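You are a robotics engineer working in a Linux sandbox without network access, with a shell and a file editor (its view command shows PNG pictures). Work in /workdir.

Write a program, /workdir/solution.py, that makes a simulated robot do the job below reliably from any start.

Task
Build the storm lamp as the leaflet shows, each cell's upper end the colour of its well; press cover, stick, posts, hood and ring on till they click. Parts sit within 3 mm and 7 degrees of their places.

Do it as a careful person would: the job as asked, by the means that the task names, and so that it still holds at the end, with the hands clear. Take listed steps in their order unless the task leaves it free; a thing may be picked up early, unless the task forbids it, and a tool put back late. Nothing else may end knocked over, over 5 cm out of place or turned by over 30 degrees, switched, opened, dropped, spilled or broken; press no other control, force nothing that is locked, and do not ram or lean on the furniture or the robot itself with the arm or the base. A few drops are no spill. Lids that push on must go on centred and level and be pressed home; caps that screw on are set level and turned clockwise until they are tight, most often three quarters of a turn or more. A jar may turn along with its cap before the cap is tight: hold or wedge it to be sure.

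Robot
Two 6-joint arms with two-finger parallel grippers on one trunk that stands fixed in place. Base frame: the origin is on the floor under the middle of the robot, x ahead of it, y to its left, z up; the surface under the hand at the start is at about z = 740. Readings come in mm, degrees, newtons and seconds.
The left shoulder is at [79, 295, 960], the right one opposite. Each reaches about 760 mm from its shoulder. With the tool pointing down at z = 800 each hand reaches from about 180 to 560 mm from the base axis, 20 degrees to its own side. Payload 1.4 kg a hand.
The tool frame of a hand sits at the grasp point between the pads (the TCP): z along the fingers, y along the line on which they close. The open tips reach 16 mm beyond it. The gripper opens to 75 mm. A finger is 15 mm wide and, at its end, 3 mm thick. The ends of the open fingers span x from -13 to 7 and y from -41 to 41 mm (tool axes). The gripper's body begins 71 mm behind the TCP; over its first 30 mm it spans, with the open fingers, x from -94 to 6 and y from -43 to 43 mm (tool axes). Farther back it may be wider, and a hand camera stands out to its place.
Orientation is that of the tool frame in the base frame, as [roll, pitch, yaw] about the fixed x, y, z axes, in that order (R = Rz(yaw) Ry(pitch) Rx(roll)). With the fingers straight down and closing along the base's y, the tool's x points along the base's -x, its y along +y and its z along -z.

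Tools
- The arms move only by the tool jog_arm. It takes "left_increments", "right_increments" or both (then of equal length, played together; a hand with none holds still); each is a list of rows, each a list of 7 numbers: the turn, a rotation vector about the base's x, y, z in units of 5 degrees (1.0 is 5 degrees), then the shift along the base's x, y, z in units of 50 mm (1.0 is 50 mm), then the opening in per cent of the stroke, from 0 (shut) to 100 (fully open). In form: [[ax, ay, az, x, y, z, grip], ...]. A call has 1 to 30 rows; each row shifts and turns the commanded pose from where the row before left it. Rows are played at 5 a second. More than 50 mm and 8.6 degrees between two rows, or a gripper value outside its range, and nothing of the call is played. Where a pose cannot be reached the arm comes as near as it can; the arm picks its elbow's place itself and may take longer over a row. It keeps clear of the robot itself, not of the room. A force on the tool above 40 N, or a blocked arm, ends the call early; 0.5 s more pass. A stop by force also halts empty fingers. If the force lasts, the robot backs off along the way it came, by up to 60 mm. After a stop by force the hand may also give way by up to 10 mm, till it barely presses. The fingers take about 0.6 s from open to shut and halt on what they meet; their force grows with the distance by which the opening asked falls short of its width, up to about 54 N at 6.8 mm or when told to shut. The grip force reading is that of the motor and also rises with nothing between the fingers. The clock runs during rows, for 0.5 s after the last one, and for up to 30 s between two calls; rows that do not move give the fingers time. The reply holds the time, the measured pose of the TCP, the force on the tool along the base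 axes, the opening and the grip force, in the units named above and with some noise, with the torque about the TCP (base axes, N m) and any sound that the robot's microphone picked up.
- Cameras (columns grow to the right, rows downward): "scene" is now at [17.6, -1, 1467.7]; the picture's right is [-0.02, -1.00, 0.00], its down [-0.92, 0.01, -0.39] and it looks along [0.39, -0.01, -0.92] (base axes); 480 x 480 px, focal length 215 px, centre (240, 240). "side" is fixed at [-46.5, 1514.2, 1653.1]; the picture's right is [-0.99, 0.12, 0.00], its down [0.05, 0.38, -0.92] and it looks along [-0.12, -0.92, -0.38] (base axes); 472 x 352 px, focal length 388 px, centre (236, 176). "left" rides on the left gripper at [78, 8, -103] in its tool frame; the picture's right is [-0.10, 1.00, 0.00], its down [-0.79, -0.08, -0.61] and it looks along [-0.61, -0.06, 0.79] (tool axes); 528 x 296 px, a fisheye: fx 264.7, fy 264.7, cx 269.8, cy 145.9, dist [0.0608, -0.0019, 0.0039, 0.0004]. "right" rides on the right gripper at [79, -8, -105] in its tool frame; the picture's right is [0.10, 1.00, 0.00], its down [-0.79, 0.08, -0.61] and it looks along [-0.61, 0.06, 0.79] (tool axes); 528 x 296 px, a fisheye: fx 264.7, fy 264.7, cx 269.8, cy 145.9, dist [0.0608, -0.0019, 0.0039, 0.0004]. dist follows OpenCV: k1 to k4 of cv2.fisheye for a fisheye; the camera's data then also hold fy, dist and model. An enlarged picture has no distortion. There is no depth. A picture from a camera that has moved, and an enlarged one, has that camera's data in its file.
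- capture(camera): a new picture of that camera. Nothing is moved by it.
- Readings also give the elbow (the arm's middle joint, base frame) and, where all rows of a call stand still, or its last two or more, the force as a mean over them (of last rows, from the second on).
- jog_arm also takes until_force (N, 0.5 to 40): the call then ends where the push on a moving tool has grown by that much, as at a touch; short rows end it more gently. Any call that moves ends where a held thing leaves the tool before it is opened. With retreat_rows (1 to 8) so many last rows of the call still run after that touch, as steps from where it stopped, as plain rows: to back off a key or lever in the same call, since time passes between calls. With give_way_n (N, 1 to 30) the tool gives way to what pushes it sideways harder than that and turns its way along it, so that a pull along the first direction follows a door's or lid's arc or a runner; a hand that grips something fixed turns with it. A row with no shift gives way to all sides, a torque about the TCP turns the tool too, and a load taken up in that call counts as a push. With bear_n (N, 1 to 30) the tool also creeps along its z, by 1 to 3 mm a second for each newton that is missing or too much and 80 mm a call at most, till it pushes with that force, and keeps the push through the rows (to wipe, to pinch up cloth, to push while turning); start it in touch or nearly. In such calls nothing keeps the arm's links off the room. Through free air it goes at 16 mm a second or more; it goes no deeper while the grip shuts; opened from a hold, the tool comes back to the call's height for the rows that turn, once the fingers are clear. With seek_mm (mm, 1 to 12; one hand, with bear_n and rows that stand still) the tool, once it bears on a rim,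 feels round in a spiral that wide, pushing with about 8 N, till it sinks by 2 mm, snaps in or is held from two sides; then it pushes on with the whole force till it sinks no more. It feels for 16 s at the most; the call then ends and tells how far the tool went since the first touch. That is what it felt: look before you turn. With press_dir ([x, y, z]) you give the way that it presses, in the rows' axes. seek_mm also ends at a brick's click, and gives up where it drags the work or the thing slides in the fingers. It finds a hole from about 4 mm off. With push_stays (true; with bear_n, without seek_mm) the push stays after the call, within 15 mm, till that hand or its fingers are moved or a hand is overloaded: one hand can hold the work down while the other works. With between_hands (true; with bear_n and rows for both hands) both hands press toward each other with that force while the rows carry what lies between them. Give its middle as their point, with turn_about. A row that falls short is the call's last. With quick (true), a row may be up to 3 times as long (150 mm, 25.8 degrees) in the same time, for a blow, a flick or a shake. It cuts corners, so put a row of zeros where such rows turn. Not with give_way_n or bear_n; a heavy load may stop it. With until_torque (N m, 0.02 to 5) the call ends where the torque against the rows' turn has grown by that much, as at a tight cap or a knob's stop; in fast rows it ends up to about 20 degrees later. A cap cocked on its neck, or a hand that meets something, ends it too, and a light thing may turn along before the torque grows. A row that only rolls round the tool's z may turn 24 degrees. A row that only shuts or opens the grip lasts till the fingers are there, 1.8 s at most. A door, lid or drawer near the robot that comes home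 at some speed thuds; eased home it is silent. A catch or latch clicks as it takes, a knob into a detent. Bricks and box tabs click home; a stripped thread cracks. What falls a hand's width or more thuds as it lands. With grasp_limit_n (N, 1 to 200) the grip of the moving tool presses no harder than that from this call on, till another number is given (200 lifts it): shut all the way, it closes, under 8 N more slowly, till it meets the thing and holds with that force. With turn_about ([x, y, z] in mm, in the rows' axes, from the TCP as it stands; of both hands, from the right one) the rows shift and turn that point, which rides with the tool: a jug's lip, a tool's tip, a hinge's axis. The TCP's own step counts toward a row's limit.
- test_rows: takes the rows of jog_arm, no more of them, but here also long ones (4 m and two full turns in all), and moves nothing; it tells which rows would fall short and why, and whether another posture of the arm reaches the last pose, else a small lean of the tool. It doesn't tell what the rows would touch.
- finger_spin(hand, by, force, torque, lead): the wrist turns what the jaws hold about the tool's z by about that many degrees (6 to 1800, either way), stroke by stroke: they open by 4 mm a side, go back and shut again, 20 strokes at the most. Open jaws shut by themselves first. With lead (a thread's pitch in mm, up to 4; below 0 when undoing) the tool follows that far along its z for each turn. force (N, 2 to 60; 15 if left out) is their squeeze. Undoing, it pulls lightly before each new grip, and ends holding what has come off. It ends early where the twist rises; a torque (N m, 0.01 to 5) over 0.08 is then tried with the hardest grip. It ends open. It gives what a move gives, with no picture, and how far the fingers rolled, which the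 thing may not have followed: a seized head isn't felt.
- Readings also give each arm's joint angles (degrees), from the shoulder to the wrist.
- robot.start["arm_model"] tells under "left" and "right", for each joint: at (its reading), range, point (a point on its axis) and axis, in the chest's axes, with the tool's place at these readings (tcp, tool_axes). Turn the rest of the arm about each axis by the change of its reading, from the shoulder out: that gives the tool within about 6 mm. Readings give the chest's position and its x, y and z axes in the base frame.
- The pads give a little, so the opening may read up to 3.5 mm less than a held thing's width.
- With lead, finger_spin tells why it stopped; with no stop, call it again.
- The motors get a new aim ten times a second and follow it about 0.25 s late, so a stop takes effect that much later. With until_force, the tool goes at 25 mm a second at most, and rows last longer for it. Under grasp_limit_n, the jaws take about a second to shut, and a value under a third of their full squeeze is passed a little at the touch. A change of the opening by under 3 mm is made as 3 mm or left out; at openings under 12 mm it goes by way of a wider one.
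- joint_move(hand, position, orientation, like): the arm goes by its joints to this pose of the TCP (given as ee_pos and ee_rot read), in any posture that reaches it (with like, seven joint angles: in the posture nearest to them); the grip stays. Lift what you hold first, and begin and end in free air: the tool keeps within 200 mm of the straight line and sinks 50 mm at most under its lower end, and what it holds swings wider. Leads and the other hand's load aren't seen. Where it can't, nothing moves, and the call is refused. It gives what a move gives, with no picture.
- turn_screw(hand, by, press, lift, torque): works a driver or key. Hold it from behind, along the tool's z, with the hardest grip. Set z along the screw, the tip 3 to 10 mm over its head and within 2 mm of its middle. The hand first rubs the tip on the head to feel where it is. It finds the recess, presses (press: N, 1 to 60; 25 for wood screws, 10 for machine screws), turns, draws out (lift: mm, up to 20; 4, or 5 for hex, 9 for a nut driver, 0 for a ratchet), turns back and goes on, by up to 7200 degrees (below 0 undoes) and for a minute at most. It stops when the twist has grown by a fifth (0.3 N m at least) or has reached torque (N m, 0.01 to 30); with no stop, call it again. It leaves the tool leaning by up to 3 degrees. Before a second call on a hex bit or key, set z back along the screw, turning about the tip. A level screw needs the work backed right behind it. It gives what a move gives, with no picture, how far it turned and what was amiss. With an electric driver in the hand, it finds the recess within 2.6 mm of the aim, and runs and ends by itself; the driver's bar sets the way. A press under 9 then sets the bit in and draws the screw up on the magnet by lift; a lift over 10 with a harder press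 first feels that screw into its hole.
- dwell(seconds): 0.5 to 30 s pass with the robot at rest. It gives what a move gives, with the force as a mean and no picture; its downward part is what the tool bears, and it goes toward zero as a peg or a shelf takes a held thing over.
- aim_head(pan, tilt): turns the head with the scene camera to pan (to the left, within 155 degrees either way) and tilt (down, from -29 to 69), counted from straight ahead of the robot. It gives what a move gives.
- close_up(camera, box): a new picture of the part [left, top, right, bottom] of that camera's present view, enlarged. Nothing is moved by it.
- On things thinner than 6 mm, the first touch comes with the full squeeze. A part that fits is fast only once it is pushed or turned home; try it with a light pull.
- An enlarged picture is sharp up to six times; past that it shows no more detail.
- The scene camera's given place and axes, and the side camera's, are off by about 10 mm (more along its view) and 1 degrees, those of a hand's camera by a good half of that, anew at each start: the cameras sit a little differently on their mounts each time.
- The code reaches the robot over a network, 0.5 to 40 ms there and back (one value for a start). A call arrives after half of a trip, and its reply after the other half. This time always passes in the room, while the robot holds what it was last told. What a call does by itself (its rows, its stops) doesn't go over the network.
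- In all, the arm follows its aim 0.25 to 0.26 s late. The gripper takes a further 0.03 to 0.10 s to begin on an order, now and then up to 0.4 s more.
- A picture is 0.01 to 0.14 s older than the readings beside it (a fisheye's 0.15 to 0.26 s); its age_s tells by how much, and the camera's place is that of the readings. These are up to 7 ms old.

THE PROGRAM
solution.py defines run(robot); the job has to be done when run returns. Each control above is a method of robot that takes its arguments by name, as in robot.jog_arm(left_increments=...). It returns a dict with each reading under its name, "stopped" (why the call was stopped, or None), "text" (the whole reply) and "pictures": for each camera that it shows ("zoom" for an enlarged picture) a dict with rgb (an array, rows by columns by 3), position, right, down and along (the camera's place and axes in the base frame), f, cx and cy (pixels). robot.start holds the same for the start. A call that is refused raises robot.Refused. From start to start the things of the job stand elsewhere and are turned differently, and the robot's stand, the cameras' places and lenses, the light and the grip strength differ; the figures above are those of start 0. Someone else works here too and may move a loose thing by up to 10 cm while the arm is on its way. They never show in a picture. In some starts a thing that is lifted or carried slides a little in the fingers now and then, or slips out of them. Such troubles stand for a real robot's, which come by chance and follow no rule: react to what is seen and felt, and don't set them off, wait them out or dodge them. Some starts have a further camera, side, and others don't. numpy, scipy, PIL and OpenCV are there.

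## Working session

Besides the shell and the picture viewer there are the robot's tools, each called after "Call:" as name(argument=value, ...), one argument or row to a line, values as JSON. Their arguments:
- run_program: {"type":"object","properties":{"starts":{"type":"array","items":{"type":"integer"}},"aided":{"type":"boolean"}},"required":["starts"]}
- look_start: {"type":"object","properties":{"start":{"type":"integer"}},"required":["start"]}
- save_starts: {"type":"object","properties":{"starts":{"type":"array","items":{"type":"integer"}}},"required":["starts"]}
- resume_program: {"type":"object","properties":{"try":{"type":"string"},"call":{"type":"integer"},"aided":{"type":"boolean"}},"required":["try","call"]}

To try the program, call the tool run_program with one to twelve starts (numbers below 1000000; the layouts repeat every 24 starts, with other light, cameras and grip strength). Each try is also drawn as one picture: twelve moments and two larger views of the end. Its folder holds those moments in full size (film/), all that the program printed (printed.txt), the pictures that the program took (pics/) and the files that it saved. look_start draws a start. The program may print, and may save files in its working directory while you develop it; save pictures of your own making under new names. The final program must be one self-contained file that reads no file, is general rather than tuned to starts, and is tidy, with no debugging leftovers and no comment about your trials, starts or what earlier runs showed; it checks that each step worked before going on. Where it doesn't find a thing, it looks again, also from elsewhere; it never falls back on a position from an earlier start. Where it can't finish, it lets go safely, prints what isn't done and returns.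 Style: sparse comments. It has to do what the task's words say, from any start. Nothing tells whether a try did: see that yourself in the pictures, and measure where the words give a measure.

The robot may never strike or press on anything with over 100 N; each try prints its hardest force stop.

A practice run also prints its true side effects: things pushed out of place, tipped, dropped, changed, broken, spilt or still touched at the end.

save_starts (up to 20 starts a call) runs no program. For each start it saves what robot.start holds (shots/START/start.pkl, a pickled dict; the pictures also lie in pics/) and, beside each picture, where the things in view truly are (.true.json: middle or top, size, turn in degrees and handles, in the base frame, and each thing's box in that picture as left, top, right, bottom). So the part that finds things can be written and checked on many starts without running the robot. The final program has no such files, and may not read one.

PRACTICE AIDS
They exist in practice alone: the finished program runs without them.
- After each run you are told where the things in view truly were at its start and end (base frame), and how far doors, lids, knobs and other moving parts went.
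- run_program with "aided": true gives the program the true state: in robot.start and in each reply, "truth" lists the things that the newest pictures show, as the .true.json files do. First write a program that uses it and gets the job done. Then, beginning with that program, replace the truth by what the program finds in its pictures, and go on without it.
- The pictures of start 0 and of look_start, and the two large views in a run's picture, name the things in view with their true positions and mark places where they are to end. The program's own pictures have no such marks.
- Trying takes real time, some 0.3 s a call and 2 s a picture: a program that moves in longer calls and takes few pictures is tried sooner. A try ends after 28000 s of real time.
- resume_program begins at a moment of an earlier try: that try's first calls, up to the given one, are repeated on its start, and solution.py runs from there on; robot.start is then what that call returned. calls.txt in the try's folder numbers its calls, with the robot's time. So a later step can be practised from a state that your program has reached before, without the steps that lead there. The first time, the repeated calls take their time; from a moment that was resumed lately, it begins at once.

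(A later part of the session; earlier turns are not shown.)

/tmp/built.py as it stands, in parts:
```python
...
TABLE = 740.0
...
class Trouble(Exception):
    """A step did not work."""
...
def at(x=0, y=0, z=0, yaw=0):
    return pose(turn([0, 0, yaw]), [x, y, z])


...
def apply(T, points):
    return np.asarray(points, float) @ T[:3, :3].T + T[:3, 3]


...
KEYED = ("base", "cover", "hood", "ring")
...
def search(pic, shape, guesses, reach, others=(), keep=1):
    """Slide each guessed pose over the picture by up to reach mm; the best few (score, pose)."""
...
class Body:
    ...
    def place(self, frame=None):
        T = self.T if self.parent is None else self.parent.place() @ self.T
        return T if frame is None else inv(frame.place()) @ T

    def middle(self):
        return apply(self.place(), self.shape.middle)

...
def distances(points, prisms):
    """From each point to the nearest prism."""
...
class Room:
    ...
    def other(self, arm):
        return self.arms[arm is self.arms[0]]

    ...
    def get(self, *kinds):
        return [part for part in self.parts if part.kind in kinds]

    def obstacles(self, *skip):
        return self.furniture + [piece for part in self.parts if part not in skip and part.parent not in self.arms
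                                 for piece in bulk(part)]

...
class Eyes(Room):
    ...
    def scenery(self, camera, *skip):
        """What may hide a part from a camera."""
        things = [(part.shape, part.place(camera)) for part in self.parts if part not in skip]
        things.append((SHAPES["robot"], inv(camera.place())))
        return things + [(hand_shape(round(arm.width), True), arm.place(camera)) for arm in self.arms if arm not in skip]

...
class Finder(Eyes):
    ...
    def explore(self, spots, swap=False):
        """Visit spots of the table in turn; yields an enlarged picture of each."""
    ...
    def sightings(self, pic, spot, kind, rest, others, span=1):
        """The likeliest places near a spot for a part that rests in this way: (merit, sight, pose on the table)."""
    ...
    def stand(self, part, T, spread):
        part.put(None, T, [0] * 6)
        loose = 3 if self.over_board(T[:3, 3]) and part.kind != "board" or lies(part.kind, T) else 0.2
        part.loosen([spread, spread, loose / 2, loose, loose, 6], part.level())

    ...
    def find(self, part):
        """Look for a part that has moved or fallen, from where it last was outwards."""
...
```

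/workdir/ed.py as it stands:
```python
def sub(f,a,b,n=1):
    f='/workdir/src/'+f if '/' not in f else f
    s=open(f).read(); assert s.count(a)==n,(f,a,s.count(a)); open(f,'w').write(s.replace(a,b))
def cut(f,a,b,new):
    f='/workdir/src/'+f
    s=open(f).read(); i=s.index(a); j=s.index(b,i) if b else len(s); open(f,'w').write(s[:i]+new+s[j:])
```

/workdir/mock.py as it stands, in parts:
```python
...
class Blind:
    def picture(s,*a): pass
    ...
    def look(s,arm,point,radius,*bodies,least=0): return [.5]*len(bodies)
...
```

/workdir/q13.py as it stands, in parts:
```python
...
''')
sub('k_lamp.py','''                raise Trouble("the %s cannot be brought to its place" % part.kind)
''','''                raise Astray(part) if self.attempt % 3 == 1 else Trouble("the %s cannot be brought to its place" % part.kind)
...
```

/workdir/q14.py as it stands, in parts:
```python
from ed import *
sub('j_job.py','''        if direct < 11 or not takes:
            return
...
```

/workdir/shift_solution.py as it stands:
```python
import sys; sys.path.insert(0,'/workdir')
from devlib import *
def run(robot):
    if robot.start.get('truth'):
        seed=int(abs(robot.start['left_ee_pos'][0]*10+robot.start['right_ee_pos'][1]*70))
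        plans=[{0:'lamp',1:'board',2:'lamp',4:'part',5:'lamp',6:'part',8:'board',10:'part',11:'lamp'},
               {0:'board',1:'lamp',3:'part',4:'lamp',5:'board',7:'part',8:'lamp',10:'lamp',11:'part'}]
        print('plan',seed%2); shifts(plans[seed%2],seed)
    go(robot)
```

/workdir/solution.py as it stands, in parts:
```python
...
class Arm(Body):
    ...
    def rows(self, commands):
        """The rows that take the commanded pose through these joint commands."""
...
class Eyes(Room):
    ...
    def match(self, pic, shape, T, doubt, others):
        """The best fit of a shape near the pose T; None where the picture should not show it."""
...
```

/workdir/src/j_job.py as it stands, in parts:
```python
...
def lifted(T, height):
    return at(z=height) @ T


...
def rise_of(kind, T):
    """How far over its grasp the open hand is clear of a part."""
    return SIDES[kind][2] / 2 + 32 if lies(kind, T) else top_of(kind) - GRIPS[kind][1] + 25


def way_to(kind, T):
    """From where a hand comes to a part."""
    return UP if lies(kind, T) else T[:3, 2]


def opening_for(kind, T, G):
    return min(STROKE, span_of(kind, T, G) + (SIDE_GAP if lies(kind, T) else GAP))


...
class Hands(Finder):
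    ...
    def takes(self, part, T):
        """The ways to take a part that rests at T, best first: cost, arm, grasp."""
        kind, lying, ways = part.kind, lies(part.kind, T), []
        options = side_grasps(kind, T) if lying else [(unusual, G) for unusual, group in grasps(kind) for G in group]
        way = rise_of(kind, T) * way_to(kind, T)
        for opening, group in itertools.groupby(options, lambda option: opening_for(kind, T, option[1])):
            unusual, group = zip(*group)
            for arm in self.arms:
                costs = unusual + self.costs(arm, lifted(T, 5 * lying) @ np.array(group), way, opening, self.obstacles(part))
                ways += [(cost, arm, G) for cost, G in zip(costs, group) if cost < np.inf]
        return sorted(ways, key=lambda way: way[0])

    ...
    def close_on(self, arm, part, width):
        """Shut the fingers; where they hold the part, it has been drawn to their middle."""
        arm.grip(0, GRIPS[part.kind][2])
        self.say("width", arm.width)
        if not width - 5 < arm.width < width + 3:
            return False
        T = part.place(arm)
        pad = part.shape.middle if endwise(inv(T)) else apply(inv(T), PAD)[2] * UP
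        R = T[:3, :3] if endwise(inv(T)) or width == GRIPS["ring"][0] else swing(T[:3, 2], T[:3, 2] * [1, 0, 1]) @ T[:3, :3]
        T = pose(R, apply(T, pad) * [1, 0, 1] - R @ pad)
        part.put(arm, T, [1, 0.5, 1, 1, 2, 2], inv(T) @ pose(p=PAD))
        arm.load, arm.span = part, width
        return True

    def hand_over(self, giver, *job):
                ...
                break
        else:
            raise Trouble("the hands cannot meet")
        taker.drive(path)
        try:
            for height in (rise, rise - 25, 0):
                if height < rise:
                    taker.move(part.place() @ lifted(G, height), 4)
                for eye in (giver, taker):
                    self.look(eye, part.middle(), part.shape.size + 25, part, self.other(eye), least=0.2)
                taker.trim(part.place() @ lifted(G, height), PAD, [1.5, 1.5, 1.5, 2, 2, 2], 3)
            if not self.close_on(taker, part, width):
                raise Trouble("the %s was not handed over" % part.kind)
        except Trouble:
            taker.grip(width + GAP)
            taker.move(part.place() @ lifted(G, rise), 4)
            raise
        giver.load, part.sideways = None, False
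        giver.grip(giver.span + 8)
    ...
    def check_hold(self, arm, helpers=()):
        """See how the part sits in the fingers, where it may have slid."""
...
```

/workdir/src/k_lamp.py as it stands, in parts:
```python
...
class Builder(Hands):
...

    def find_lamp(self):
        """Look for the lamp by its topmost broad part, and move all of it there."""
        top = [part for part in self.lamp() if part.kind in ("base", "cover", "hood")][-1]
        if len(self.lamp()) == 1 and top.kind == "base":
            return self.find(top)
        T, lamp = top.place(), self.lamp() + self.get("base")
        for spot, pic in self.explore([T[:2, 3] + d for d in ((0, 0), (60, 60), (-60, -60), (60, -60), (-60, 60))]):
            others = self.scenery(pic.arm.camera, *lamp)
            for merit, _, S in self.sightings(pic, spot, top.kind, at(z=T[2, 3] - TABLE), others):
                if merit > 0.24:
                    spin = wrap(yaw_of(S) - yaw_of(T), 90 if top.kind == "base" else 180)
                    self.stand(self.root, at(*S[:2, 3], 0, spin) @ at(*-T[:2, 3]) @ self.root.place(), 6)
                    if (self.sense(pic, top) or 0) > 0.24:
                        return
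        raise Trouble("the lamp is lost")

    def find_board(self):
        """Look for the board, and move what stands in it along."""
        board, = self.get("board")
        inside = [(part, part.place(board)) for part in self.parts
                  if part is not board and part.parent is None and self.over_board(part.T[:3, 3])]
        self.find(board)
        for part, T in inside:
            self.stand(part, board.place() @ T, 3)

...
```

```bash
cd /workdir && cp solution.py fallback_039.py && python - <<'E'
import glob,re,collections
W=collections.defaultdict(list)
for f in sorted(glob.glob('runs/0[23][0-9]_start*/log.txt')):
    if int(f[5:8])<29: continue
    kind=None; rows=[]
    for l in open(f):
        m=re.match(r'(\d+) plan (red cell|black cell|\w+) (\S+)',l)
        if m:
            if m[2]!='pass': kind=m[2]
            if kind=='ring': rows.append(l.strip()[:60])
        m=re.match(r'(\d+) (relay|take) (red cell|black cell|\w+)',l)
        if m:
            kind=m[3]
            if kind=='ring': rows.append(l.strip()[:50])
        m=re.match(r'(\d+) width (\S+)',l)
        if m: W[kind].append(float(m[2])); 
        if m and kind=='ring': rows.append('w'+m[2])
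    if rows and int(f[5:8]) in(29,35,37,38,36): print(f[5:17],' | '.join(re.sub(r'^\d+ ','',r) for r in rows)[:260])
import numpy as np
for k,v in W.items(): print(k,len(v),np.round(np.percentile(v,[0,2,10,50,90,98,100]),1))
E
```

```text
029_start13/ relay ring 16.09 6.07 [ 311.5 -105.   754.2] | w19.10 | plan ring 5.88 left 21.48 | w21.20 | plan pass 4.35 right 20.00 [ 327.7  -82.9 1053.4] | w42.90
029_start14/ relay ring inf 5.74 [318.3 -20.9 754.2] | w18.70 | plan ring 5.62 left 10.00 | w18.40 | plan pass 8.57 right 30.00 [ 453.9   -5.2 1082.5] | w42.50
029_start17/ relay ring 13.08 11.34 [422.9 -41.4 754.2] | relay ring 11.11 8.86 [415.  -65.8 754.2] | plan ring 11.10 left 30.00 | w18.70 | plan pass 13.07 right 50.00 [ 444.3   26.6 1097.3] | w42.50
029_start2/l relay ring inf 1.31 [429.  -15.  754.2] | w18.70 | plan ring 0.76 right 10.00 | w18.70 | plan pass 3.13 left 20.00 [ 298.4 -103.7  941.5] | w42.50
029_start20/ plan ring 4.86 left 20.00 | w18.50 | plan pass 6.30 right 20.00 [ 456.6   76.9 1019.4] | w42.50
029_start23/ relay ring 13.87 10.46 [475.7 276.2 754.2] | relay ring 13.79 10.39 [361.4 -97.1 754.2] | plan ring 13.80 left 16.00 | w20.10 | plan pass 9.11 right 33.23 [ 320.4   46.6 1096.4] | w41.00
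035_start48/ relay ring 16.59 4.24 [ 259.3 -107.6  754.2] | relay ring 17.64 5.59 [ 261.9 -115.2  754.2] | w18.60 | plan ring 2.83 left 12.78 | w18.60 | plan pass 5.82 right 20.00 [269.8 118.7 961. ] | w42.50
035_start49/ plan ring 2.24 left 12.78 | w18.50 | plan pass 5.01 right 10.00 [275.5 133.1 885.8] | w42.50
035_start50/ relay ring 12.06 1.26 [412.6 -63.8 754.2] | w18.90 | plan ring 1.18 left 10.00 | w18.90 | plan pass 5.60 right 10.00 [304.   66.5 947.5] | w42.90
035_start51/ plan ring 2.70 left 12.78 | w18.50 | plan pass 3.84 right 10.00 [287.2 127.7 877. ] | w42.30
035_start52/ plan ring 3.79 left 21.48 | w18.50 | plan pass 5.82 right 20.00 [230.1 106.7 882.4] | w42.50
035_start53/ plan ring 4.59 left 10.00 | w18.90 | plan pass 8.94 right 30.00 [405.8  79.8 939.1] | w42.30
035_start54/ plan ring 0.73 left nan | w18.60 | plan pass 4.62 right 10.00 [253.3 138.8 929.9] | w42.60
035_start55/ plan ring 2.13 left nan | w18.50 | plan pass 5.50 right 20.00 [329.2  78.1 913.3] | w42.30
035_start56/ plan ring 2.76 left 21.48 | w18.40 | plan pass 5.12 right 20.00 [357.7  30.2 916.6] | w42.40
035_start57/ plan ring 1.80 right 10.00 | w18.70 | plan pass 4.94 left 20.00 [ 247.4 -124.5  927. ] | w42.50
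035_start58/ plan ring 8.81 left 21.48 | w19.00 | plan pass 5.12 right 20.00 [267.3 127.7 885.4] | w42.60
035_start59/ relay ring inf 3.61 [ 344.1 -230.7  754.2] | w18.70 | plan ring 2.92 right 0.00 | w18.30 | plan pass 6.04 left 20.00 [ 267.1 -124.6  913.5] | w42.50
036_start13/ relay ring 15.76 7.00 [523.9 -40.9 754.2] | w19.10 | plan ring 7.79 left 21.48 | w18.80 | plan pass 7.47 right 17.96 [354.8   3.8 932.3] | w41.80
036_start14/ relay ring inf 5.13 [ 408.4 -147.6  754.2] | w18.50
036_start15/ relay ring inf 3.61 [ 480.1 -138.9  754.2] | w18.60
036_start16/ relay ring 13.29 0.56 [ 262.  -103.8  754.2] | w19.20 | plan ring 0.43 left 0.00 | w18.20 | plan pass 4.25 right 10.00 [274.6 127.1 933.8] | w42.40
036_start18/ plan ring 2.98 left 12.78 | w18.60 | plan pass 4.68 right 10.00 [286.3 112.4 930.6] | w42.50
037_start10/ plan ring 8.92 left 30.95 | w18.40 | plan pass 9.64 right 30.00 [269.4  86.9 857.9] | w42.40
037_start17/ relay ring 12.05 11.42 [386.7 -57.8 754.2] | relay ring 11.87 11.13 [493.6 258.  754.2] | plan ring 11.87 left 30.00 | w18.50 | plan pass 12.47 right 42.27 [334.8 135.8 857.1] | w41.10
037_start21/ plan ring 2.56 left 21.48 | w18.50 | plan pass 4.58 right 20.00 [254.9 104.9 869.9] | w42.50
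037_start5/l plan ring 4.56 left 10.00 | w18.90 | plan pass 9.45 right 30.00 [339.5  46.4 940.6] | w43.00
038_start14/ relay ring inf 8.78 [383.9 -92.  754.2] | w18.50 | relay ring 16.65 9.37 [ 412.4 -134.6  754.2] | relay ring 15.71 9.78 [378.  -42.  754.2] | plan ring 15.68 right 20.00 | relay ring 16.41 9.67 [348.7 -52.8 754.2] | plan ring 15.73 right 21.48 | w18.50 | plan 
038_start15/ relay ring inf 4.71 [ 488.5 -146.9  754.2] | w18.60 | plan ring 3.36 right 10.00 | w18.60 | plan pass 7.73 left 30.00 [ 304.9 -127.   913.2] | w42.40 | plan ring 5.86 right 24.73 | w40.80
038_start16/ relay ring 12.34 0.67 [ 280.  -131.1  754.2] | w19.00 | plan ring 1.26 left 12.78 | w18.60 | plan pass 4.97 right 20.00 [287.6  65.8 851.2] | w42.40
ring 83 [15.1 18.3 18.5 18.9 42.5 42.9 43. ]
black cell 120 [23.9 24.1 24.1 24.3 24.4 24.5 49. ]
red cell 126 [24.1 24.1 24.1 24.3 24.4 24.6 49.1]
cover 47 [22.5 22.6 22.8 22.9 23.1 23.1 23.2]
stick 44 [ 0.  12.4 14.6 14.8 15.  15.  15.1]
reflector 48 [30.4 30.4 30.5 31.  31.1 31.2 31.2]
globe 43 [ 0.5 47.6 56.6 57.  57.3 57.4 57.4]
post 70 [0.  0.  8.3 8.4 8.5 8.6 8.6]
hood 39 [36.5 36.5 36.6 36.9 37.1 37.2 37.2]
```

```bash
cd /workdir && cat mock.py t4.py; grep -n -B3 -A2 "STOP" runs/035_start58/log.txt | cut -c1-420 | head -50; cat lib.py | head -40
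```

```text
# kinematic stand-in for the robot: planning tests without pictures
from devlib import *
class Mock:
    Refused=RuntimeError
    def __init__(s,start,job=None):
        s.start=pickle.load(open('/workdir/shots/%d/start.pkl'%start,'rb')); s.job=job; s.n=0; s.t=0; s.cmd={}; s.w={'left':75,'right':75}
        s.chain={k:Chain(s.start,k) for k in s.w}; s.want={}
        for k in s.w: s.cmd[k]=pose(Rotation.from_euler('xyz',s.start[k+'_ee_rot'],degrees=True).as_matrix(),s.start[k+'_ee_pos'])
    def dwell(s,**k): return s.jog_arm()
    def capture(s,camera): return s.start
    def test_rows(s,**k): s.n+=1; return {'text':'every row is in reach'}
    def jog_arm(s,**kw):
        s.n+=1; r={'text':'snap','stopped':None}
        for k in s.w:
            rows=kw.get(k+'_increments',[]); s.t+=len(rows)*.2
            for row in rows:
                T=s.cmd[k]; s.cmd[k]=pose(turn(np.array(row[:3])*5)@T[:3,:3],T[:3,3]+np.array(row[3:6])*50)
                s.w[k]=row[6]*.75 if row[6] else s.want[k]
            c=s.chain[k]; q=c.angles(inv(c.shoulder)@s.cmd[k]); T=s.cmd[k]
            j=np.zeros(7); j[JOINTS]=q*c.signs+SQUARE
            r.update({k+'_ee_pos':T[:3,3],k+'_ee_rot':Rotation.from_matrix(T[:3,:3]).as_euler('xyz',degrees=True),k+'_width':s.w[k],k+'_contact_force':[0,0,0],k+'_joint angles':j})
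        return r

class Blind:
    def picture(s,*a): pass
    def check_neighbours(s,*a): pass
    def look(s,arm,point,radius,*bodies,least=0): return [.5]*len(bodies)
    def mark(s,name): s.say('=====',name,'t=%.0f'%time.process_time())
    def close_on(s,arm,part,w): s.robot.r.want[arm.side]=w; return super().close_on(arm,part,w)
    def view(s,arm,*a,**k):
        r=super().view(arm,*a,**k)
        if not r: s.say('NO VIEW',arm.side)
        return r
Arm.lag=lambda s,q,way:0*np.asarray(q)
from mock import *
from lay import layout
class M(Blind,Dev,Builder):
    def say(s,*w):
        if w[0]=='plan' and (w[2]>6 or w[1] in('ring','pass')): s.out.append('|%s %.0f%s%.0f'%(w[1][:3],w[2],(w[3] or '-')[0],w[4] or 0))
        if w[0]=='meetings': s.out.append('M%d %s %s %s'%(w[1],w[2][:1].round(),w[3].astype(int),w[4].astype(int)))
        if w[0]=='NO VIEW': s.out.append('NV')
        if w[0]=='relay': s.out.append('|RELAY %.0f>%.0f%s'%(w[2],w[3],'' if w[4] is not None else ' none'))
        if w[0]=='TROUBLE': s.out.append('['+w[1][:28]+']')
    def survey(s):
        for n,T,t in true_poses(layout(s.st)):
            if n=='board': T=T@at(yaw=90)
            if n=='ring': T=at(*t['centre'][:2],TABLE,t['yaw'])@LYING['ring']
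            if n not in('post','stick'): s.parts.append(Body(s.world,n,None,T,[3,3,.2,.1,.1,3]))
        s.wells='RKRK'; return True
    def persist(s,work,f):
        try: super().persist(work,f)
        except Trouble as e: s.out.append('FAIL')
    def is_home(s,arm,part):
        part.put(s.host(part),part.seat,[.3]*6); return True
    def recover(s):
        s.n=getattr(s,'n',0)+1
        if s.n>2: raise Trouble('x')
        super().recover()
if __name__=='__main__':
  for st in map(int,sys.argv[1:]):
    t=time.time(); j=M(Link(Mock(st))); j.st=st; j.out=[]; j.prepare(); j.build(); j.withdraw()
    print(st,j.root.place()[:2,3].round(),' '.join(j.out),'%.0fs'%(time.time()-t),flush=True)
153-183 plan red cell 2.00 right 29.98
154-    189 r red cell score 0.44 n 355 sur 3 [-3.4  0.3 -1.8  0.2  0.4  0.1]
155-    192 r red cell score 0.43 n 366 sur 2 [-1.4  0.9  0.1  0.1  0.2  0. ]
156:194 STOP right hand out of reach, approached as far as the arm can: row 5 (row 5: the arm would meet the robot's body; 
157-194 TROUBLE the right arm was stopped
158-195 plan red cell 3.59 right 30.10
159-    199 r red cell score 0.45 n 358 sur 2 [-2.1  0.9 -0.5  0.1  0.1  0. ]
160-    203 r red cell score 0.43 n 370 sur 2 [ 1.8  0.3 -0.1  0.1  0.  -0.1]
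161:206 STOP right hand out of reach, approached as far as the arm can: row 5 (row 5: the arm would meet the robot's body; 
162-206 TROUBLE the right arm was stopped
163-207 plan red cell 3.73 right 40.12
import glob,pickle,sys,time,os
_src=''.join(open(f).read() for f in sorted(glob.glob('/workdir/src/*.py')))
open('/tmp/_lamp_%d.py'%os.getuid(),'w').write(_src)
exec(compile(_src,'/tmp/_lamp_%d.py'%os.getuid(),'exec'))
from PIL import Image
np.set_printoptions(precision=2,suppress=True,linewidth=160)
def draw(pic,items,z=2,others=(),im=None,spacing=7,colour=None):
    if im is None: im=cv2.resize(pic.rgb,None,fx=z,fy=z,interpolation=cv2.INTER_CUBIC)
    for k,(M,T) in enumerate(items):
        e=Edges(pic,M,T,[o for o in list(items)+list(others) if o[1] is not T],spacing)
        for u in (e.u+.5)*z-.5: cv2.circle(im,tuple(np.round(u*16).astype(int)),int(10+5*z),colour or [(255,0,255),(0,255,255),(255,80,0),(0,0,255)][k%4],-1,cv2.LINE_AA,4)
    return im
def save(ims,name='pics/a.png',cols=3):
    h=max(i.shape[0] for i in ims);w=max(i.shape[1] for i in ims)
    M=np.zeros((h*((len(ims)+cols-1)//cols),w*min(cols,len(ims)),3),np.uint8)
    for k,i in enumerate(ims): M[k//cols*h:k//cols*h+i.shape[0],k%cols*w:k%cols*w+i.shape[1]]=i
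    Image.fromarray(M).save('/workdir/'+name)
def bundle(build,par,free,views,Ls=(3,2.5,2,1.5,1.2,1,1,1),pw=None):
    par=dict(par); Ts=[v[1] for v in views]; N=len(free)+6*len(views)
    for L in Ls:
        Js=[];Os=[];Ws=[]; M=build(par); Ms=[(build({**par,k:par[k]+1e-3}),build({**par,k:par[k]-1e-3})) for k in free]
        for i,v in enumerate(views):
            pic=v[0]; T=Ts[i]; e=Edges(pic,M,T,v[2] if len(v)>2 else (),4); eye=inv(T)[:3,3]
            J=np.zeros((len(e.u),N)); J[:,len(free)+6*i:][:,:6]=e.rates()
            from scipy.spatial import cKDTree
            for j,Mk in enumerate(Ms):
                for sg,M2 in zip((1,-1),Mk):
                    P2=M2.outline(eye,4*e.mm)[0]; d,ix=cKDTree(P2).query(e.P)
                    col=((pic.pixel(apply(T,P2[ix]))-e.u)*e.n).sum(1)*1e3*sg
                    J[d<.01,j]=col[d<.01]
            o,w=e.steps(int(3*L+2),4); Js.append(J);Os.append(o);Ws.append(w)
        J=np.vstack(Js);o=np.vstack(Os);w=np.vstack(Ws);d=np.zeros(N)
        for _ in range(8):
            pull=w*np.exp(-.5*((o-(J@d)[:,None])/L)**2); aim=o[np.arange(len(o)),pull.argmax(1)]; W=pull.max(1)
            d=np.linalg.solve(J.T@(W[:,None]*J)+np.diag(np.r_[np.full(len(free),3.),np.tile(pw or [.3]*6,len(views))]),J.T@(W*aim))
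        for j,k in enumerate(free): par[k]+=d[j]
        Ts=[nudge(T,d[len(free)+6*i:][:6]) for i,T in enumerate(Ts)]
    return par,Ts,W.mean()
NAMES={'lamp base':'base','cell cover':'cover','lamp hood':'hood','light stick':'stick','reflector':'reflector','clear globe':'globe','guard post':'post','carrying ring':'ring','lamp parts board':'board'}
def true_poses(truth):
```

```bash
cd /workdir && sed -n 150,175p runs/035_start58/log.txt | cut -c1-700; sed -n '183,208p' runs/035_start58/calls.txt | cut -c1-260; grep -c "STOP" runs/03[57]_start*/log.txt runs/029_start*/log.txt | grep -v ":0"
```

```text
183   off [ 0.3  0.4 -0.2 -0.   0.   0. ] [ 0.4  0.6 -0.6]
183 left at [ 0.3  0.4 -0.2 -0.   0.   0. ] False
183 ===== s2 t=118
183 plan red cell 2.00 right 29.98
    189 r red cell score 0.44 n 355 sur 3 [-3.4  0.3 -1.8  0.2  0.4  0.1]
    192 r red cell score 0.43 n 366 sur 2 [-1.4  0.9  0.1  0.1  0.2  0. ]
194 STOP right hand out of reach, approached as far as the arm can: row 5 (row 5: the arm would meet the robot's body; 
194 TROUBLE the right arm was stopped
195 plan red cell 3.59 right 30.10
    199 r red cell score 0.45 n 358 sur 2 [-2.1  0.9 -0.5  0.1  0.1  0. ]
    203 r red cell score 0.43 n 370 sur 2 [ 1.8  0.3 -0.1  0.1  0.  -0.1]
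206 STOP right hand out of reach, approached as far as the arm can: row 5 (row 5: the arm would meet the robot's body; 
206 TROUBLE the right arm was stopped
207 plan red cell 3.73 right 40.12
    211 r red cell score 0.44 n 360 sur 1 [-0.8  0.1  0.5 -0.2  0.  -0. ]
    214 r red cell score 0.45 n 372 sur 1 [-1.2  0.6  0.1 -0.1  0.1 -0. ]
    217 r red cell score 0.40 n 397 sur 1 [ 0.2 -0.3  0.2 -0.3  0.  -0.1]
219 width 24.30
    221 r red cell score 0.34 n 421 sur 1 [ 0.7 -0.9  0.6 -1.3 -1.6  0.5]
224 view 27 1.89
    228 r red cell score 0.33 n 421 sur 0 [-0.1 -0.2  0.1 -0.   0.2 -0.2]
    229 r base score 0.42 n 571 sur 2 [ 0.9 -0.   1.2 -0.2 -0.  -0.4]
    229 r black cell score 0.47 n 150 sur 0 [ 0.   0.1 -0.  -0.2 -0.1  0. ]
    229 r black cell score 0.51 n 73 sur 0 [ 0.3  0.1 -0.  -0.2 -0.2 -0. ]
    229 r red cell score 0.38 n 209 sur 0 [-0.1 -0.2  0.1 -0.2  0.1 -0. ]
    230 l base score 0.42 n 524 sur 3 [-1.6  1.8  2.   0.2  0.1  0.4]
183 330.4 s close_up
184 331.2 s test_rows
185 336.5 s jog_arm
186 336.6 s test_rows
187 343.1 s jog_arm
188 343.2 s capture
189 343.2 s close_up
190 345.2 s jog_arm
191 347.6 s jog_arm
192 347.6 s close_up
193 349.6 s jog_arm
194 351.1 s jog_arm
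195 355.1 s jog_arm
196 355.3 s test_rows
197 357.2 s jog_arm
198 357.2 s capture
199 357.3 s close_up
200 359.2 s jog_arm
201 361.0 s jog_arm
202 363.1 s jog_arm
203 363.1 s close_up
204 365.1 s jog_arm
205 366.9 s jog_arm
206 368.4 s jog_arm
207 372.3 s jog_arm
208 372.6 s test_rows
runs/035_start53/log.txt:1
runs/035_start58/log.txt:2
runs/037_start17/log.txt:5
runs/037_start5/log.txt:1
runs/029_start14/log.txt:1
runs/029_start17/log.txt:3
runs/029_start23/log.txt:1
```

```bash
cd /workdir && grep -h -A1 "STOP" runs/03[57]_start*/log.txt runs/029_start*/log.txt | cut -c1-230; python - <<'E'
from devlib import *
import pickle
d=pickle.load(open('runs/035_start58/fits/0192.pkl','rb'))
print(d['hands'][1][0], (d['cam']@d['hands'][1][1]).round(2))
for k,T in d['parts'].items(): print(k[0],(d['cam']@T)[:3,3].round())
E
```

```text
497 STOP heard: snap | stopped in row 9 (left hand): the arm was blocked; the commanded pose is now the measured one
497 press 24 [-1.3  0.  -3.2 -0.1  0.3 -0.2] [ 0.8 -0.8 21. ] heard: snap | stopped in row 9 (left hand): the arm was blocked; the commanded pose is now the measured one
--
194 STOP right hand out of reach, approached as far as the arm can: row 5 (row 5: the arm would meet the robot's body; 
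194 TROUBLE the right arm was stopped
--
206 STOP right hand out of reach, approached as far as the arm can: row 5 (row 5: the arm would meet the robot's body; 
206 TROUBLE the right arm was stopped
--
426 STOP stopped in row 9 (left hand): the arm was blocked; the commanded pose is now the measured one
426 press 18 [-2.3  0.1  2.7  0.3  0.  -0.3] [ 1.5 -1.2 16.4] stopped in row 9 (left hand): the arm was blocked; the commanded pose is now the measured one
427 STOP heard: snap | stopped in row 8 (left hand): the force on the tool passed its limit at 40 N (the readings are from after the 
427 press 24 [-1.7 -0.1 -0.6  0.6  0.6 -0.3] [-1.3 -0.1 25. ] heard: snap | stopped in row 8 (left hand): the force on the tool passed its limit at 40 N (the readings are from after the 
--
709 STOP heard: snap | stopped in row 8 (right hand): the arm was blocked; the commanded pose is now the measured one
709 press 24 [ 1.7 -0.3 -1.6 -0.1 -0.2  0.1] [-3.8 -1.7 22. ] heard: snap | stopped in row 8 (right hand): the arm was blocked; the commanded pose is now the measured one
--
775 STOP stopped in row 8 (right hand): the arm was blocked; the commanded pose is now the measured one
775 press 18 [-0.1 -0.1  0.4  0.2 -0.3 -0. ] [-3.3 -1.1 16.5] stopped in row 8 (right hand): the arm was blocked; the commanded pose is now the measured one
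776 STOP heard: snap | stopped in row 9 (right hand): the arm was blocked; the commanded pose is now the measured one
776 press 24 [-0.8 -0.7 -0.5 -0.1  0.1 -0. ] [ 1.9  0.2 23.6] heard: snap | stopped in row 9 (right hand): the arm was blocked; the commanded pose is now the measured one
--
95 STOP stopped in row 10 (right hand): the held thing left the tool; the commanded pose is now the measured one
95 TROUBLE the black cell is not where it should be
--
433 STOP heard: snap | stopped in row 8 (left hand): the arm was blocked; the commanded pose is now the measured one
433 press 24 [-0.1 -0.1 -1.4 -0.  -0.2 -0.2] [-0.9  0.9 20.6] heard: snap | stopped in row 8 (left hand): the arm was blocked; the commanded pose is now the measured one
--
92 STOP stopped in row 6 (right hand): the held thing left the tool; the commanded pose is now the measured one
92 TROUBLE the black cell is not where it should be
--
522 STOP heard: snap | stopped in row 9 (left hand): the arm was blocked; the commanded pose is now the measured one
522 press 24 [-0.9  0.1 -2.1  0.2  0.1  0. ] [-3.3  1.7 20.4] heard: snap | stopped in row 9 (left hand): the arm was blocked; the commanded pose is now the measured one
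--
839 STOP heard: snap | stopped in row 9 (right hand): the arm was blocked; the commanded pose is now the measured one
839 press 24 [ 0.9 -1.5 -1.2  0.2 -0.2 -0.1] [-3.6 -1.5 21.4] heard: snap | stopped in row 9 (right hand): the arm was blocked; the commanded pose is now the measured one
--
445 STOP heard: snap | stopped in row 6 (left hand): the arm was blocked; the commanded pose is now the measured one
445 press 18 [-0.8  0.6 -1.8 -0.  -0.   0.1] [ 2.3 -2.  16. ] heard: snap | stopped in row 6 (left hand): the arm was blocked; the commanded pose is now the measured one
48 [[  0.43  -0.87  -0.25 233.65]
 [ -0.75  -0.5    0.43 209.55]
 [ -0.5    0.01  -0.87 809.48]
 [  0.     0.     0.     1.  ]]
base [421. -94. 740.]
globe [ 269. -453.  740.]
black cell [ 409. -116.  746.]
black cell [434. -70. 746.]
board [360.  60. 740.]
red cell [301. 154. 740.]
red cell [231. 215. 740.]
ring [484. 214. 754.]
hood [ 457. -232.  740.]
reflector [ 446. -381.  740.]
cover [ 263. -267.  740.]
post [395.  20. 749.]
post [396. 100. 749.]
stick [461.  99. 746.]
```

```bash
cd /workdir && python - <<'E'
from ed import *
sub('j_job.py','if not width - 5 < arm.width < width + 3:','if not width - 3.6 < arm.width < width + 3:')
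sub('j_job.py','''                for eye in (giver, taker):
                    self.look(eye, part.middle(), part.shape.size + 25, part, self.other(eye), least=0.2)
''','''                seen = [self.look(eye, part.middle(), part.shape.size + 25, part, self.other(eye), least=0.2)[0]
                        for eye in (giver, taker)]
                if max(score or 0 for score in seen) < 0.22:
                    self.check_hold(giver, [taker])
''')
sub('j_job.py','''        way = rise_of(kind, T) * way_to(kind, T)
        for opening, group in itertools.groupby(options, lambda option: opening_for(kind, T, option[1])):
            unusual, group = zip(*group)
            for arm in self.arms:
                costs = unusual + self.costs(arm, lifted(T, 5 * lying) @ np.array(group), way, opening, self.obstacles(part))
''','''        way, obstacles = rise_of(kind, T) * way_to(kind, T), self.obstacles(part)
        for opening, group in itertools.groupby(options, lambda option: opening_for(kind, T, option[1])):
            unusual, group = zip(*group)
            tools = lifted(T, 5 * lying) @ np.array(group)
            for arm in self.arms:
                sights = np.linspace(apply(T, part.shape.middle), (tools @ arm.mount)[:, :3, 3], 10)[2:]
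                screened = distances(sights, obstacles).min(0) < 0
                costs = unusual + self.costs(arm, tools, way, opening, obstacles) + 4 * screened
''')
cut('k_lamp.py','    def find_lamp(self):','    def find_board(self):','''    def find_lamp(self):
        """Look for the lamp by its topmost broad part, and move all of it there."""
        lamp, before = self.lamp(), self.root.place()
        top = max(set(lamp) & set(self.get("base", "cover", "globe", "hood")), key=lambda part: part.middle()[2])
        if len(lamp) == 1 and top.kind == "base":
            return self.find(top)
        T, keyed = top.place(), top if top.kind in KEYED else self.root
        for spot, pic in self.explore([T[:2, 3] + d for d in ((0, 0), (60, 60), (-60, -60), (60, -60), (-60, 60))]):
            camera = pic.arm.camera
            others = self.scenery(camera, *lamp, *self.get("base"))
            for merit, _, S in self.sightings(pic, spot, top.kind, at(z=T[2, 3] - TABLE), others):
                if merit > 0.22:
                    self.stand(self.root, at(*(S - T)[:2, 3]) @ before, 6)
                    D, hiding = keyed.place(camera), self.scenery(camera, keyed)
                    yaw = max(range(-42, 43, 6), key=lambda a: search(pic, keyed.shape, [D @ at(yaw=a)], 4, hiding)[0][0])
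                    self.stand(self.root, self.root.place() @ at(yaw=yaw), 6)
                    if min(self.sense(pic, one, 0.22) or 0 for one in {top, keyed}) > 0.22:
                        return
            self.stand(self.root, before, 6)
        raise Trouble("the lamp is lost")

''')
sub('./mock.py','''    def picture(s,*a): pass
''','''    def picture(s,*a): pass
    def sense(s,*a): return .5
''')
E
sed -n '/def find_lamp/,/def find_board/p' src/k_lamp.py | head -30; (python t4.py 0 1 2 3 4 5 6 7 8 9 10 11 > /tmp/a.txt 2>&1 & python t4.py 12 13 14 15 16 17 18 19 20 21 22 23 > /tmp/b.txt 2>&1; wait); cat /tmp/a.txt /tmp/b.txt
```

```text
    def find_lamp(self):
        """Look for the lamp by its topmost broad part, and move all of it there."""
        lamp, before = self.lamp(), self.root.place()
        top = max(set(lamp) & set(self.get("base", "cover", "globe", "hood")), key=lambda part: part.middle()[2])
        if len(lamp) == 1 and top.kind == "base":
            return self.find(top)
        T, keyed = top.place(), top if top.kind in KEYED else self.root
        for spot, pic in self.explore([T[:2, 3] + d for d in ((0, 0), (60, 60), (-60, -60), (60, -60), (-60, 60))]):
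            camera = pic.arm.camera
            others = self.scenery(camera, *lamp, *self.get("base"))
            for merit, _, S in self.sightings(pic, spot, top.kind, at(z=T[2, 3] - TABLE), others):
                if merit > 0.22:
                    self.stand(self.root, at(*(S - T)[:2, 3]) @ before, 6)
                    D, hiding = keyed.place(camera), self.scenery(camera, keyed)
                    yaw = max(range(-42, 43, 6), key=lambda a: search(pic, keyed.shape, [D @ at(yaw=a)], 4, hiding)[0][0])
                    self.stand(self.root, self.root.place() @ at(yaw=yaw), 6)
                    if min(self.sense(pic, one, 0.22) or 0 for one in {top, keyed}) > 0.22:
                        return
            self.stand(self.root, before, 6)
        raise Trouble("the lamp is lost")

    def find_board(self):
0 [273.   5.] |RELAY 16>4 |cov 6l10 |rin 3l13 |pas 5r10 35s
1 [303.  -6.] |rin 2l13 |pas 5r20 28s
2 [290.   2.] |RELAY 11>1 |rin 1l0 |pas 6r10 NV 40s
3 [ 277. -161.] |rin 5l13 |pas 3r10 18s
4 [299.  -9.] |rin 3l21 |pas 5r20 23s
5 [502. -60.] |pos 7l40 |rin 4l10 |pas 8r30 15s
6 [ 390. -110.] |rin 1l0 |pas 4r10 18s
7 [428. -65.] |rin 2l0 |pas 6r20 18s
8 [349. -56.] |rin 2l21 |pas 5r20 15s
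9 [311.  -8.] |bla 14r20 |rin 2r10 |pas 5l20 19s
10 [422. -94.] |rin 9l31 |pas 10r30 20s
11 [359. -52.] |RELAY inf>7 |rin 7r20 |pas 8l20 21s
12 [435. -48.] |rin 10l31 |pas 11r30 25s
13 [403. -92.] |RELAY 14>9 |rin 7l40 |pas 5r20 24s
14 [490. -60.] |RELAY inf>6 |pos 7l40 |rin 4l21 |pas 7r30 18s
15 [368. -66.] |RELAY inf>4 |rin 4r10 |pas 8l30 23s
16 [ 384. -112.] |RELAY 12>1 |rin 1l10 |pas 4r10 23s
17 [543. -42.] |RELAY 12>10 |sti 8l40 |pos 8r40 |pos 6l30 |RELAY 12>10 |rin 12l31 |pas 14r33 24s
18 [292.  17.] |rin 4l13 |pas 4r10 44s
19 [449. -57.] |pos 6r40 |rin 3l21 |pas 5r20 25s
20 [414. -40.] |rin 5l21 |pas 12r18 18s
21 [319.  -6.] |rin 2l21 |pas 5r20 31s
22 [377.   7.] |rin 2l21 |pas 5r20 26s
23 [535. -53.] |RELAY 14>11 |sti 8l40 |pos 7r40 |RELAY 14>11 |rin 14l16 |pas 12r33 24s
```

```bash
cd /workdir && python - <<'E'
from ed import *
sub('k_lamp.py','''        top = max(set(lamp) & set(self.get("base", "cover", "globe", "hood")), key=lambda part: part.middle()[2])
''','''        broad = [part for part in lamp if part.kind in ("base", "cover", "globe", "hood")]
        top = max(broad, key=lambda part: part.middle()[2])
''')
sub('k_lamp.py','if min(self.sense(pic, one, 0.22) or 0 for one in {top, keyed}) > 0.22:','if (self.sense(pic, keyed, 0.22) or 0) > 0.22:')
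E
cp shift_solution.py solution.py
```

```text
(no output)
```

Call:
run_program(
  starts=[12,14,20,7],
  aided=true,
)

```text
start 12: the program ran to its end; ended at 1851 s after 1096 calls; force stops 0; side effects: none; picture: runs/040_start12/film.png
truly, at the start (base frame, mm): lamp base middle [434.0, -49.0, 757.0], turned -59.0 degrees; lamp cell middle [308.0, 239.0, 765.0], turned 48.0 degrees; lamp cell middle [336.0, 20.0, 765.0], turned 133.0 degrees; lamp cell middle [277.0, 87.0, 770.0], turned 92.0 degrees; lamp cell middle [342.0, 90.0, 770.0], turned 92.0 degrees; reflector middle [248.0, -323.0, 753.0], turned 168.0 degrees; clear globe middle [478.0, -296.0, 784.0], turned -88.0 degrees; cell cover middle [352.0, -429.0, 770.0], turned 172.0 degrees; light stick middle [474.0, 174.0, 781.0], turned -88.0 degrees; guard post middle [409.0, 172.0, 798.0], turned -88.0 degrees; guard post middle [412.0, 92.0, 798.0], turned -88.0 degrees; lamp hood middle [364.0, -199.0, 756.0], turned -74.0 degrees; carrying ring middle [263.0, -57.0, 748.0], turned 129.0 degrees; lamp parts board middle [375.0, 131.0, 749.0], turned -88.0 degrees; storm lamp leaflet middle [624.0, -48.0, 873.0], turned -90.0 degrees; cross divider middle [312.0, 435.0, 782.0], turned -90.0 degrees
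truly, at the end (base frame, mm): lamp base middle [377.0, 6.0, 757.0], turned -71.0 degrees; lamp cell middle [401.0, -5.0, 771.0], turned -24.0 degrees; lamp cell middle [354.0, 18.0, 771.0], turned -113.0 degrees; lamp cell middle [389.0, 30.0, 771.0], turned 34.0 degrees; lamp cell middle [366.0, -17.0, 771.0], turned 97.0 degrees; clear globe middle [377.0, 7.0, 851.0], turned -92.0 degrees; cell cover middle [378.0, 7.0, 796.0], turned -70.0 degrees; light stick middle [377.0, 6.0, 851.0], turned -174.0 degrees; guard post middle [365.0, 44.0, 856.0], turned -146.0 degrees; guard post middle [391.0, -31.0, 856.0], turned -130.0 degrees; lamp hood middle [378.0, 7.0, 912.0], turned -70.0 degrees; carrying ring middle [378.0, 7.0, 949.0], turned 109.0 degrees; cross divider middle [364.0, 435.0, 782.0], turned -90.0 degrees; short mould wall middle [420.0, 435.0, 771.0], turned -90.0 degrees; cross divider middle [312.0, 435.0, 782.0], turned -90.0 degrees; short mould wall middle [478.0, 435.0, 771.0], turned -90.0 degrees
plan 1
DONE 1092
troubles: ['96 TROUBLE the black cell is not where it should be', '192 TROUBLE the base is not where it should be', '284 TROUBLE the red cell is not where it should be', '305 TROUBLE the red cell is not where it should be', '414 TROUBLE the base is not where it should be', '473 TROUBLE the stick is not where it should be']

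start 14: the program ran to its end; ended at 2947 s after 1964 calls; force stops 0; side effects: none; picture: runs/040_start14/film.png
truly, at the start (base frame, mm): lamp base middle [489.0, -60.0, 757.0], turned -90.0 degrees; lamp cell middle [327.0, -82.0, 765.0], turned -88.0 degrees; lamp cell middle [407.0, -18.0, 765.0], turned -154.0 degrees; lamp cell middle [343.0, 76.0, 770.0], turned 97.0 degrees; lamp cell middle [407.0, 84.0, 770.0], turned 97.0 degrees; reflector middle [451.0, -371.0, 753.0], turned -169.0 degrees; clear globe middle [575.0, -335.0, 784.0], turned -87.0 degrees; cell cover middle [386.0, -227.0, 770.0], turned -123.0 degrees; light stick middle [531.0, 181.0, 781.0], turned -83.0 degrees; guard post middle [466.0, 173.0, 798.0], turned -83.0 degrees; guard post middle [477.0, 93.0, 798.0], turned -83.0 degrees; lamp hood middle [540.0, -195.0, 756.0], turned -40.0 degrees; carrying ring middle [582.0, -48.0, 748.0], turned 88.0 degrees; lamp parts board middle [437.0, 129.0, 749.0], turned -83.0 degrees; cross divider middle [360.0, 435.0, 782.0], turned -90.0 degrees; cross divider middle [412.0, 435.0, 782.0], turned -90.0 degrees
truly, at the end (base frame, mm): lamp base middle [511.0, -71.0, 757.0], turned -99.0 degrees; lamp cell middle [527.0, -92.0, 771.0], turned -84.0 degrees; lamp cell middle [496.0, -50.0, 771.0], turned -178.0 degrees; lamp cell middle [533.0, -56.0, 771.0], turned 62.0 degrees; lamp cell middle [490.0, -87.0, 771.0], turned 58.0 degrees; reflector middle [511.0, -71.0, 819.0], turned -118.0 degrees; clear globe middle [511.0, -71.0, 851.0], turned -66.0 degrees; cell cover middle [511.0, -71.0, 796.0], turned -99.0 degrees; light stick middle [511.0, -71.0, 850.0], turned -137.0 degrees; guard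 post middle [518.0, -32.0, 856.0], turned -130.0 degrees; guard post middle [505.0, -110.0, 856.0], turned -40.0 degrees; lamp hood middle [497.0, -289.0, 756.0], turned -145.0 degrees; carrying ring middle [391.0, -119.0, 748.0], turned 142.0 degrees; cross divider middle [360.0, 435.0, 782.0], turned -90.0 degrees; cross divider middle [412.0, 435.0, 782.0], turned -90.0 degrees; cross divider middle [464.0, 435.0, 782.0], turned -90.0 degrees
plan 1
FAILED 1945 the hood is not home: the hood does not go in
troubles: ['100 TROUBLE the black cell is not where it should be', '189 TROUBLE the base is not where it should be', '289 TROUBLE the red cell is not where it should be', "375 TROUBLE out of the right arm's reach", "377 TROUBLE out of the right arm's reach", '411 TROUBLE the base is not where it should be']

start 20: the program ran to its end; ended at 1729 s after 1008 calls; force stops 0; side effects: none; picture: runs/040_start20/film.png
truly, at the start (base frame, mm): lamp base middle [413.0, -40.0, 757.0], turned -70.0 degrees; lamp cell middle [284.0, 2.0, 765.0], turned -119.0 degrees; lamp cell middle [496.0, 205.0, 765.0], turned -44.0 degrees; lamp cell middle [265.0, 70.0, 770.0], turned 90.0 degrees; lamp cell middle [330.0, 70.0, 770.0], turned 90.0 degrees; reflector middle [374.0, -324.0, 753.0], turned 87.0 degrees; clear globe middle [476.0, -385.0, 784.0], turned -76.0 degrees; cell cover middle [296.0, -201.0, 770.0], turned -150.0 degrees; light stick middle [465.0, 150.0, 781.0], turned -90.0 degrees; guard post middle [400.0, 150.0, 798.0], turned -90.0 degrees; guard post middle [400.0, 70.0, 798.0], turned -90.0 degrees; lamp hood middle [446.0, -193.0, 756.0], turned -67.0 degrees; carrying ring middle [375.0, 243.0, 748.0], turned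 132.0 degrees; cross divider middle [260.0, 435.0, 782.0], turned -90.0 degrees; cross divider middle [312.0, 435.0, 782.0], turned -90.0 degrees; cross divider middle [364.0, 435.0, 782.0], turned -90.0 degrees
truly, at the end (base frame, mm): lamp base middle [415.0, -82.0, 757.0], turned -19.0 degrees; lamp cell middle [391.0, -92.0, 771.0], turned -58.0 degrees; lamp cell middle [438.0, -70.0, 771.0], turned -34.0 degrees; lamp cell middle [426.0, -104.0, 771.0], turned 96.0 degrees; lamp cell middle [403.0, -57.0, 771.0], turned 115.0 degrees; reflector middle [415.0, -81.0, 819.0], turned -172.0 degrees; clear globe middle [415.0, -81.0, 851.0], turned -9.0 degrees; cell cover middle [415.0, -81.0, 796.0], turned -19.0 degrees; guard post middle [377.0, -68.0, 856.0], turned -78.0 degrees; guard post middle [452.0, -94.0, 856.0], turned -113.0 degrees; lamp hood middle [416.0, -68.0, 915.0], turned -2.0 degrees; carrying ring middle [391.0, -328.0, 772.0], turned -100.0 degrees; cross divider middle [364.0, 435.0, 782.0], turned -90.0 degrees; short mould wall middle [420.0, 435.0, 771.0], turned -90.0 degrees; cross divider middle [312.0, 435.0, 782.0], turned -90.0 degrees; short mould wall middle [478.0, 435.0, 771.0], turned -90.0 degrees
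plan 0
FAILED 990 the ring is not home: the lamp is lost
troubles: ['103 TROUBLE the base is not where it should be', "212 TROUBLE out of the left arm's reach", "214 TROUBLE out of the left arm's reach", '236 TROUBLE the red cell is not where it should be', '276 TROUBLE the base is not where it should be', '412 TROUBLE the cover is not where it should be']

start 7: the program ran to its end; ended at 1766 s after 1033 calls; force stops 0; side effects: none; picture: runs/040_start7/film.png
truly, at the start (base frame, mm): lamp base middle [427.0, -65.0, 757.0], turned -92.0 degrees; lamp cell middle [469.0, 272.0, 765.0], turned -24.0 degrees; lamp cell middle [342.0, -102.0, 765.0], turned 79.0 degrees; lamp cell middle [236.0, 51.0, 770.0], turned 91.0 degrees; lamp cell middle [301.0, 52.0, 770.0], turned 91.0 degrees; reflector middle [298.0, -356.0, 753.0], turned -171.0 degrees; clear globe middle [408.0, -347.0, 784.0], turned 159.0 degrees; cell cover middle [293.0, -203.0, 770.0], turned -134.0 degrees; light stick middle [435.0, 133.0, 781.0], turned -89.0 degrees; guard post middle [370.0, 132.0, 798.0], turned -89.0 degrees; guard post middle [371.0, 52.0, 798.0], turned -89.0 degrees; lamp hood middle [440.0, -195.0, 756.0], turned -40.0 degrees; carrying ring middle [360.0, 246.0, 748.0], turned 167.0 degrees; lamp parts board middle [335.0, 92.0, 749.0], turned -89.0 degrees; storm lamp leaflet middle [624.0, -48.0, 873.0], turned -90.0 degrees; cross divider middle [260.0, 435.0, 782.0], turned -90.0 degrees
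truly, at the end (base frame, mm): lamp base middle [424.0, -64.0, 757.0], turned -92.0 degrees; lamp cell middle [443.0, -83.0, 771.0], turned -67.0 degrees; lamp cell middle [406.0, -44.0, 771.0], turned 78.0 degrees; lamp cell middle [443.0, -45.0, 771.0], turned 179.0 degrees; lamp cell middle [405.0, -82.0, 771.0], turned 123.0 degrees; clear globe middle [424.0, -64.0, 851.0], turned -157.0 degrees; cell cover middle [424.0, -64.0, 796.0], turned -91.0 degrees; light stick middle [424.0, -64.0, 850.0], turned -90.0 degrees; guard post middle [425.0, -24.0, 856.0], turned -151.0 degrees; guard post middle [424.0, -103.0, 856.0], turned -30.0 degrees; lamp hood middle [424.0, -64.0, 912.0], turned -91.0 degrees; carrying ring middle [424.0, -64.0, 949.0], turned -92.0 degrees; cross divider middle [364.0, 435.0, 782.0], turned -90.0 degrees; short mould wall middle [420.0, 435.0, 771.0], turned -90.0 degrees; cross divider middle [312.0, 435.0, 782.0], turned -90.0 degrees; short mould wall middle [478.0, 435.0, 771.0], turned -90.0 degrees
plan 0
/tmp/_lamp_1000.py:2122: RuntimeWarning: invalid value encountered in arccos
  self.say("plan", part.kind, cost, arm and arm.side, arm and np.degrees(np.arccos(-(part.place() @ G)[2, 2])))
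DONE 1029
troubles: ['123 TROUBLE the base is not where it should be', '182 TROUBLE the black cell is not where it should be', '266 TROUBLE the red cell is not where it should be', '297 TROUBLE the base is not where it should be', '415 TROUBLE the cover is not where it should be', '496 TROUBLE the cover is not where it should be']
```

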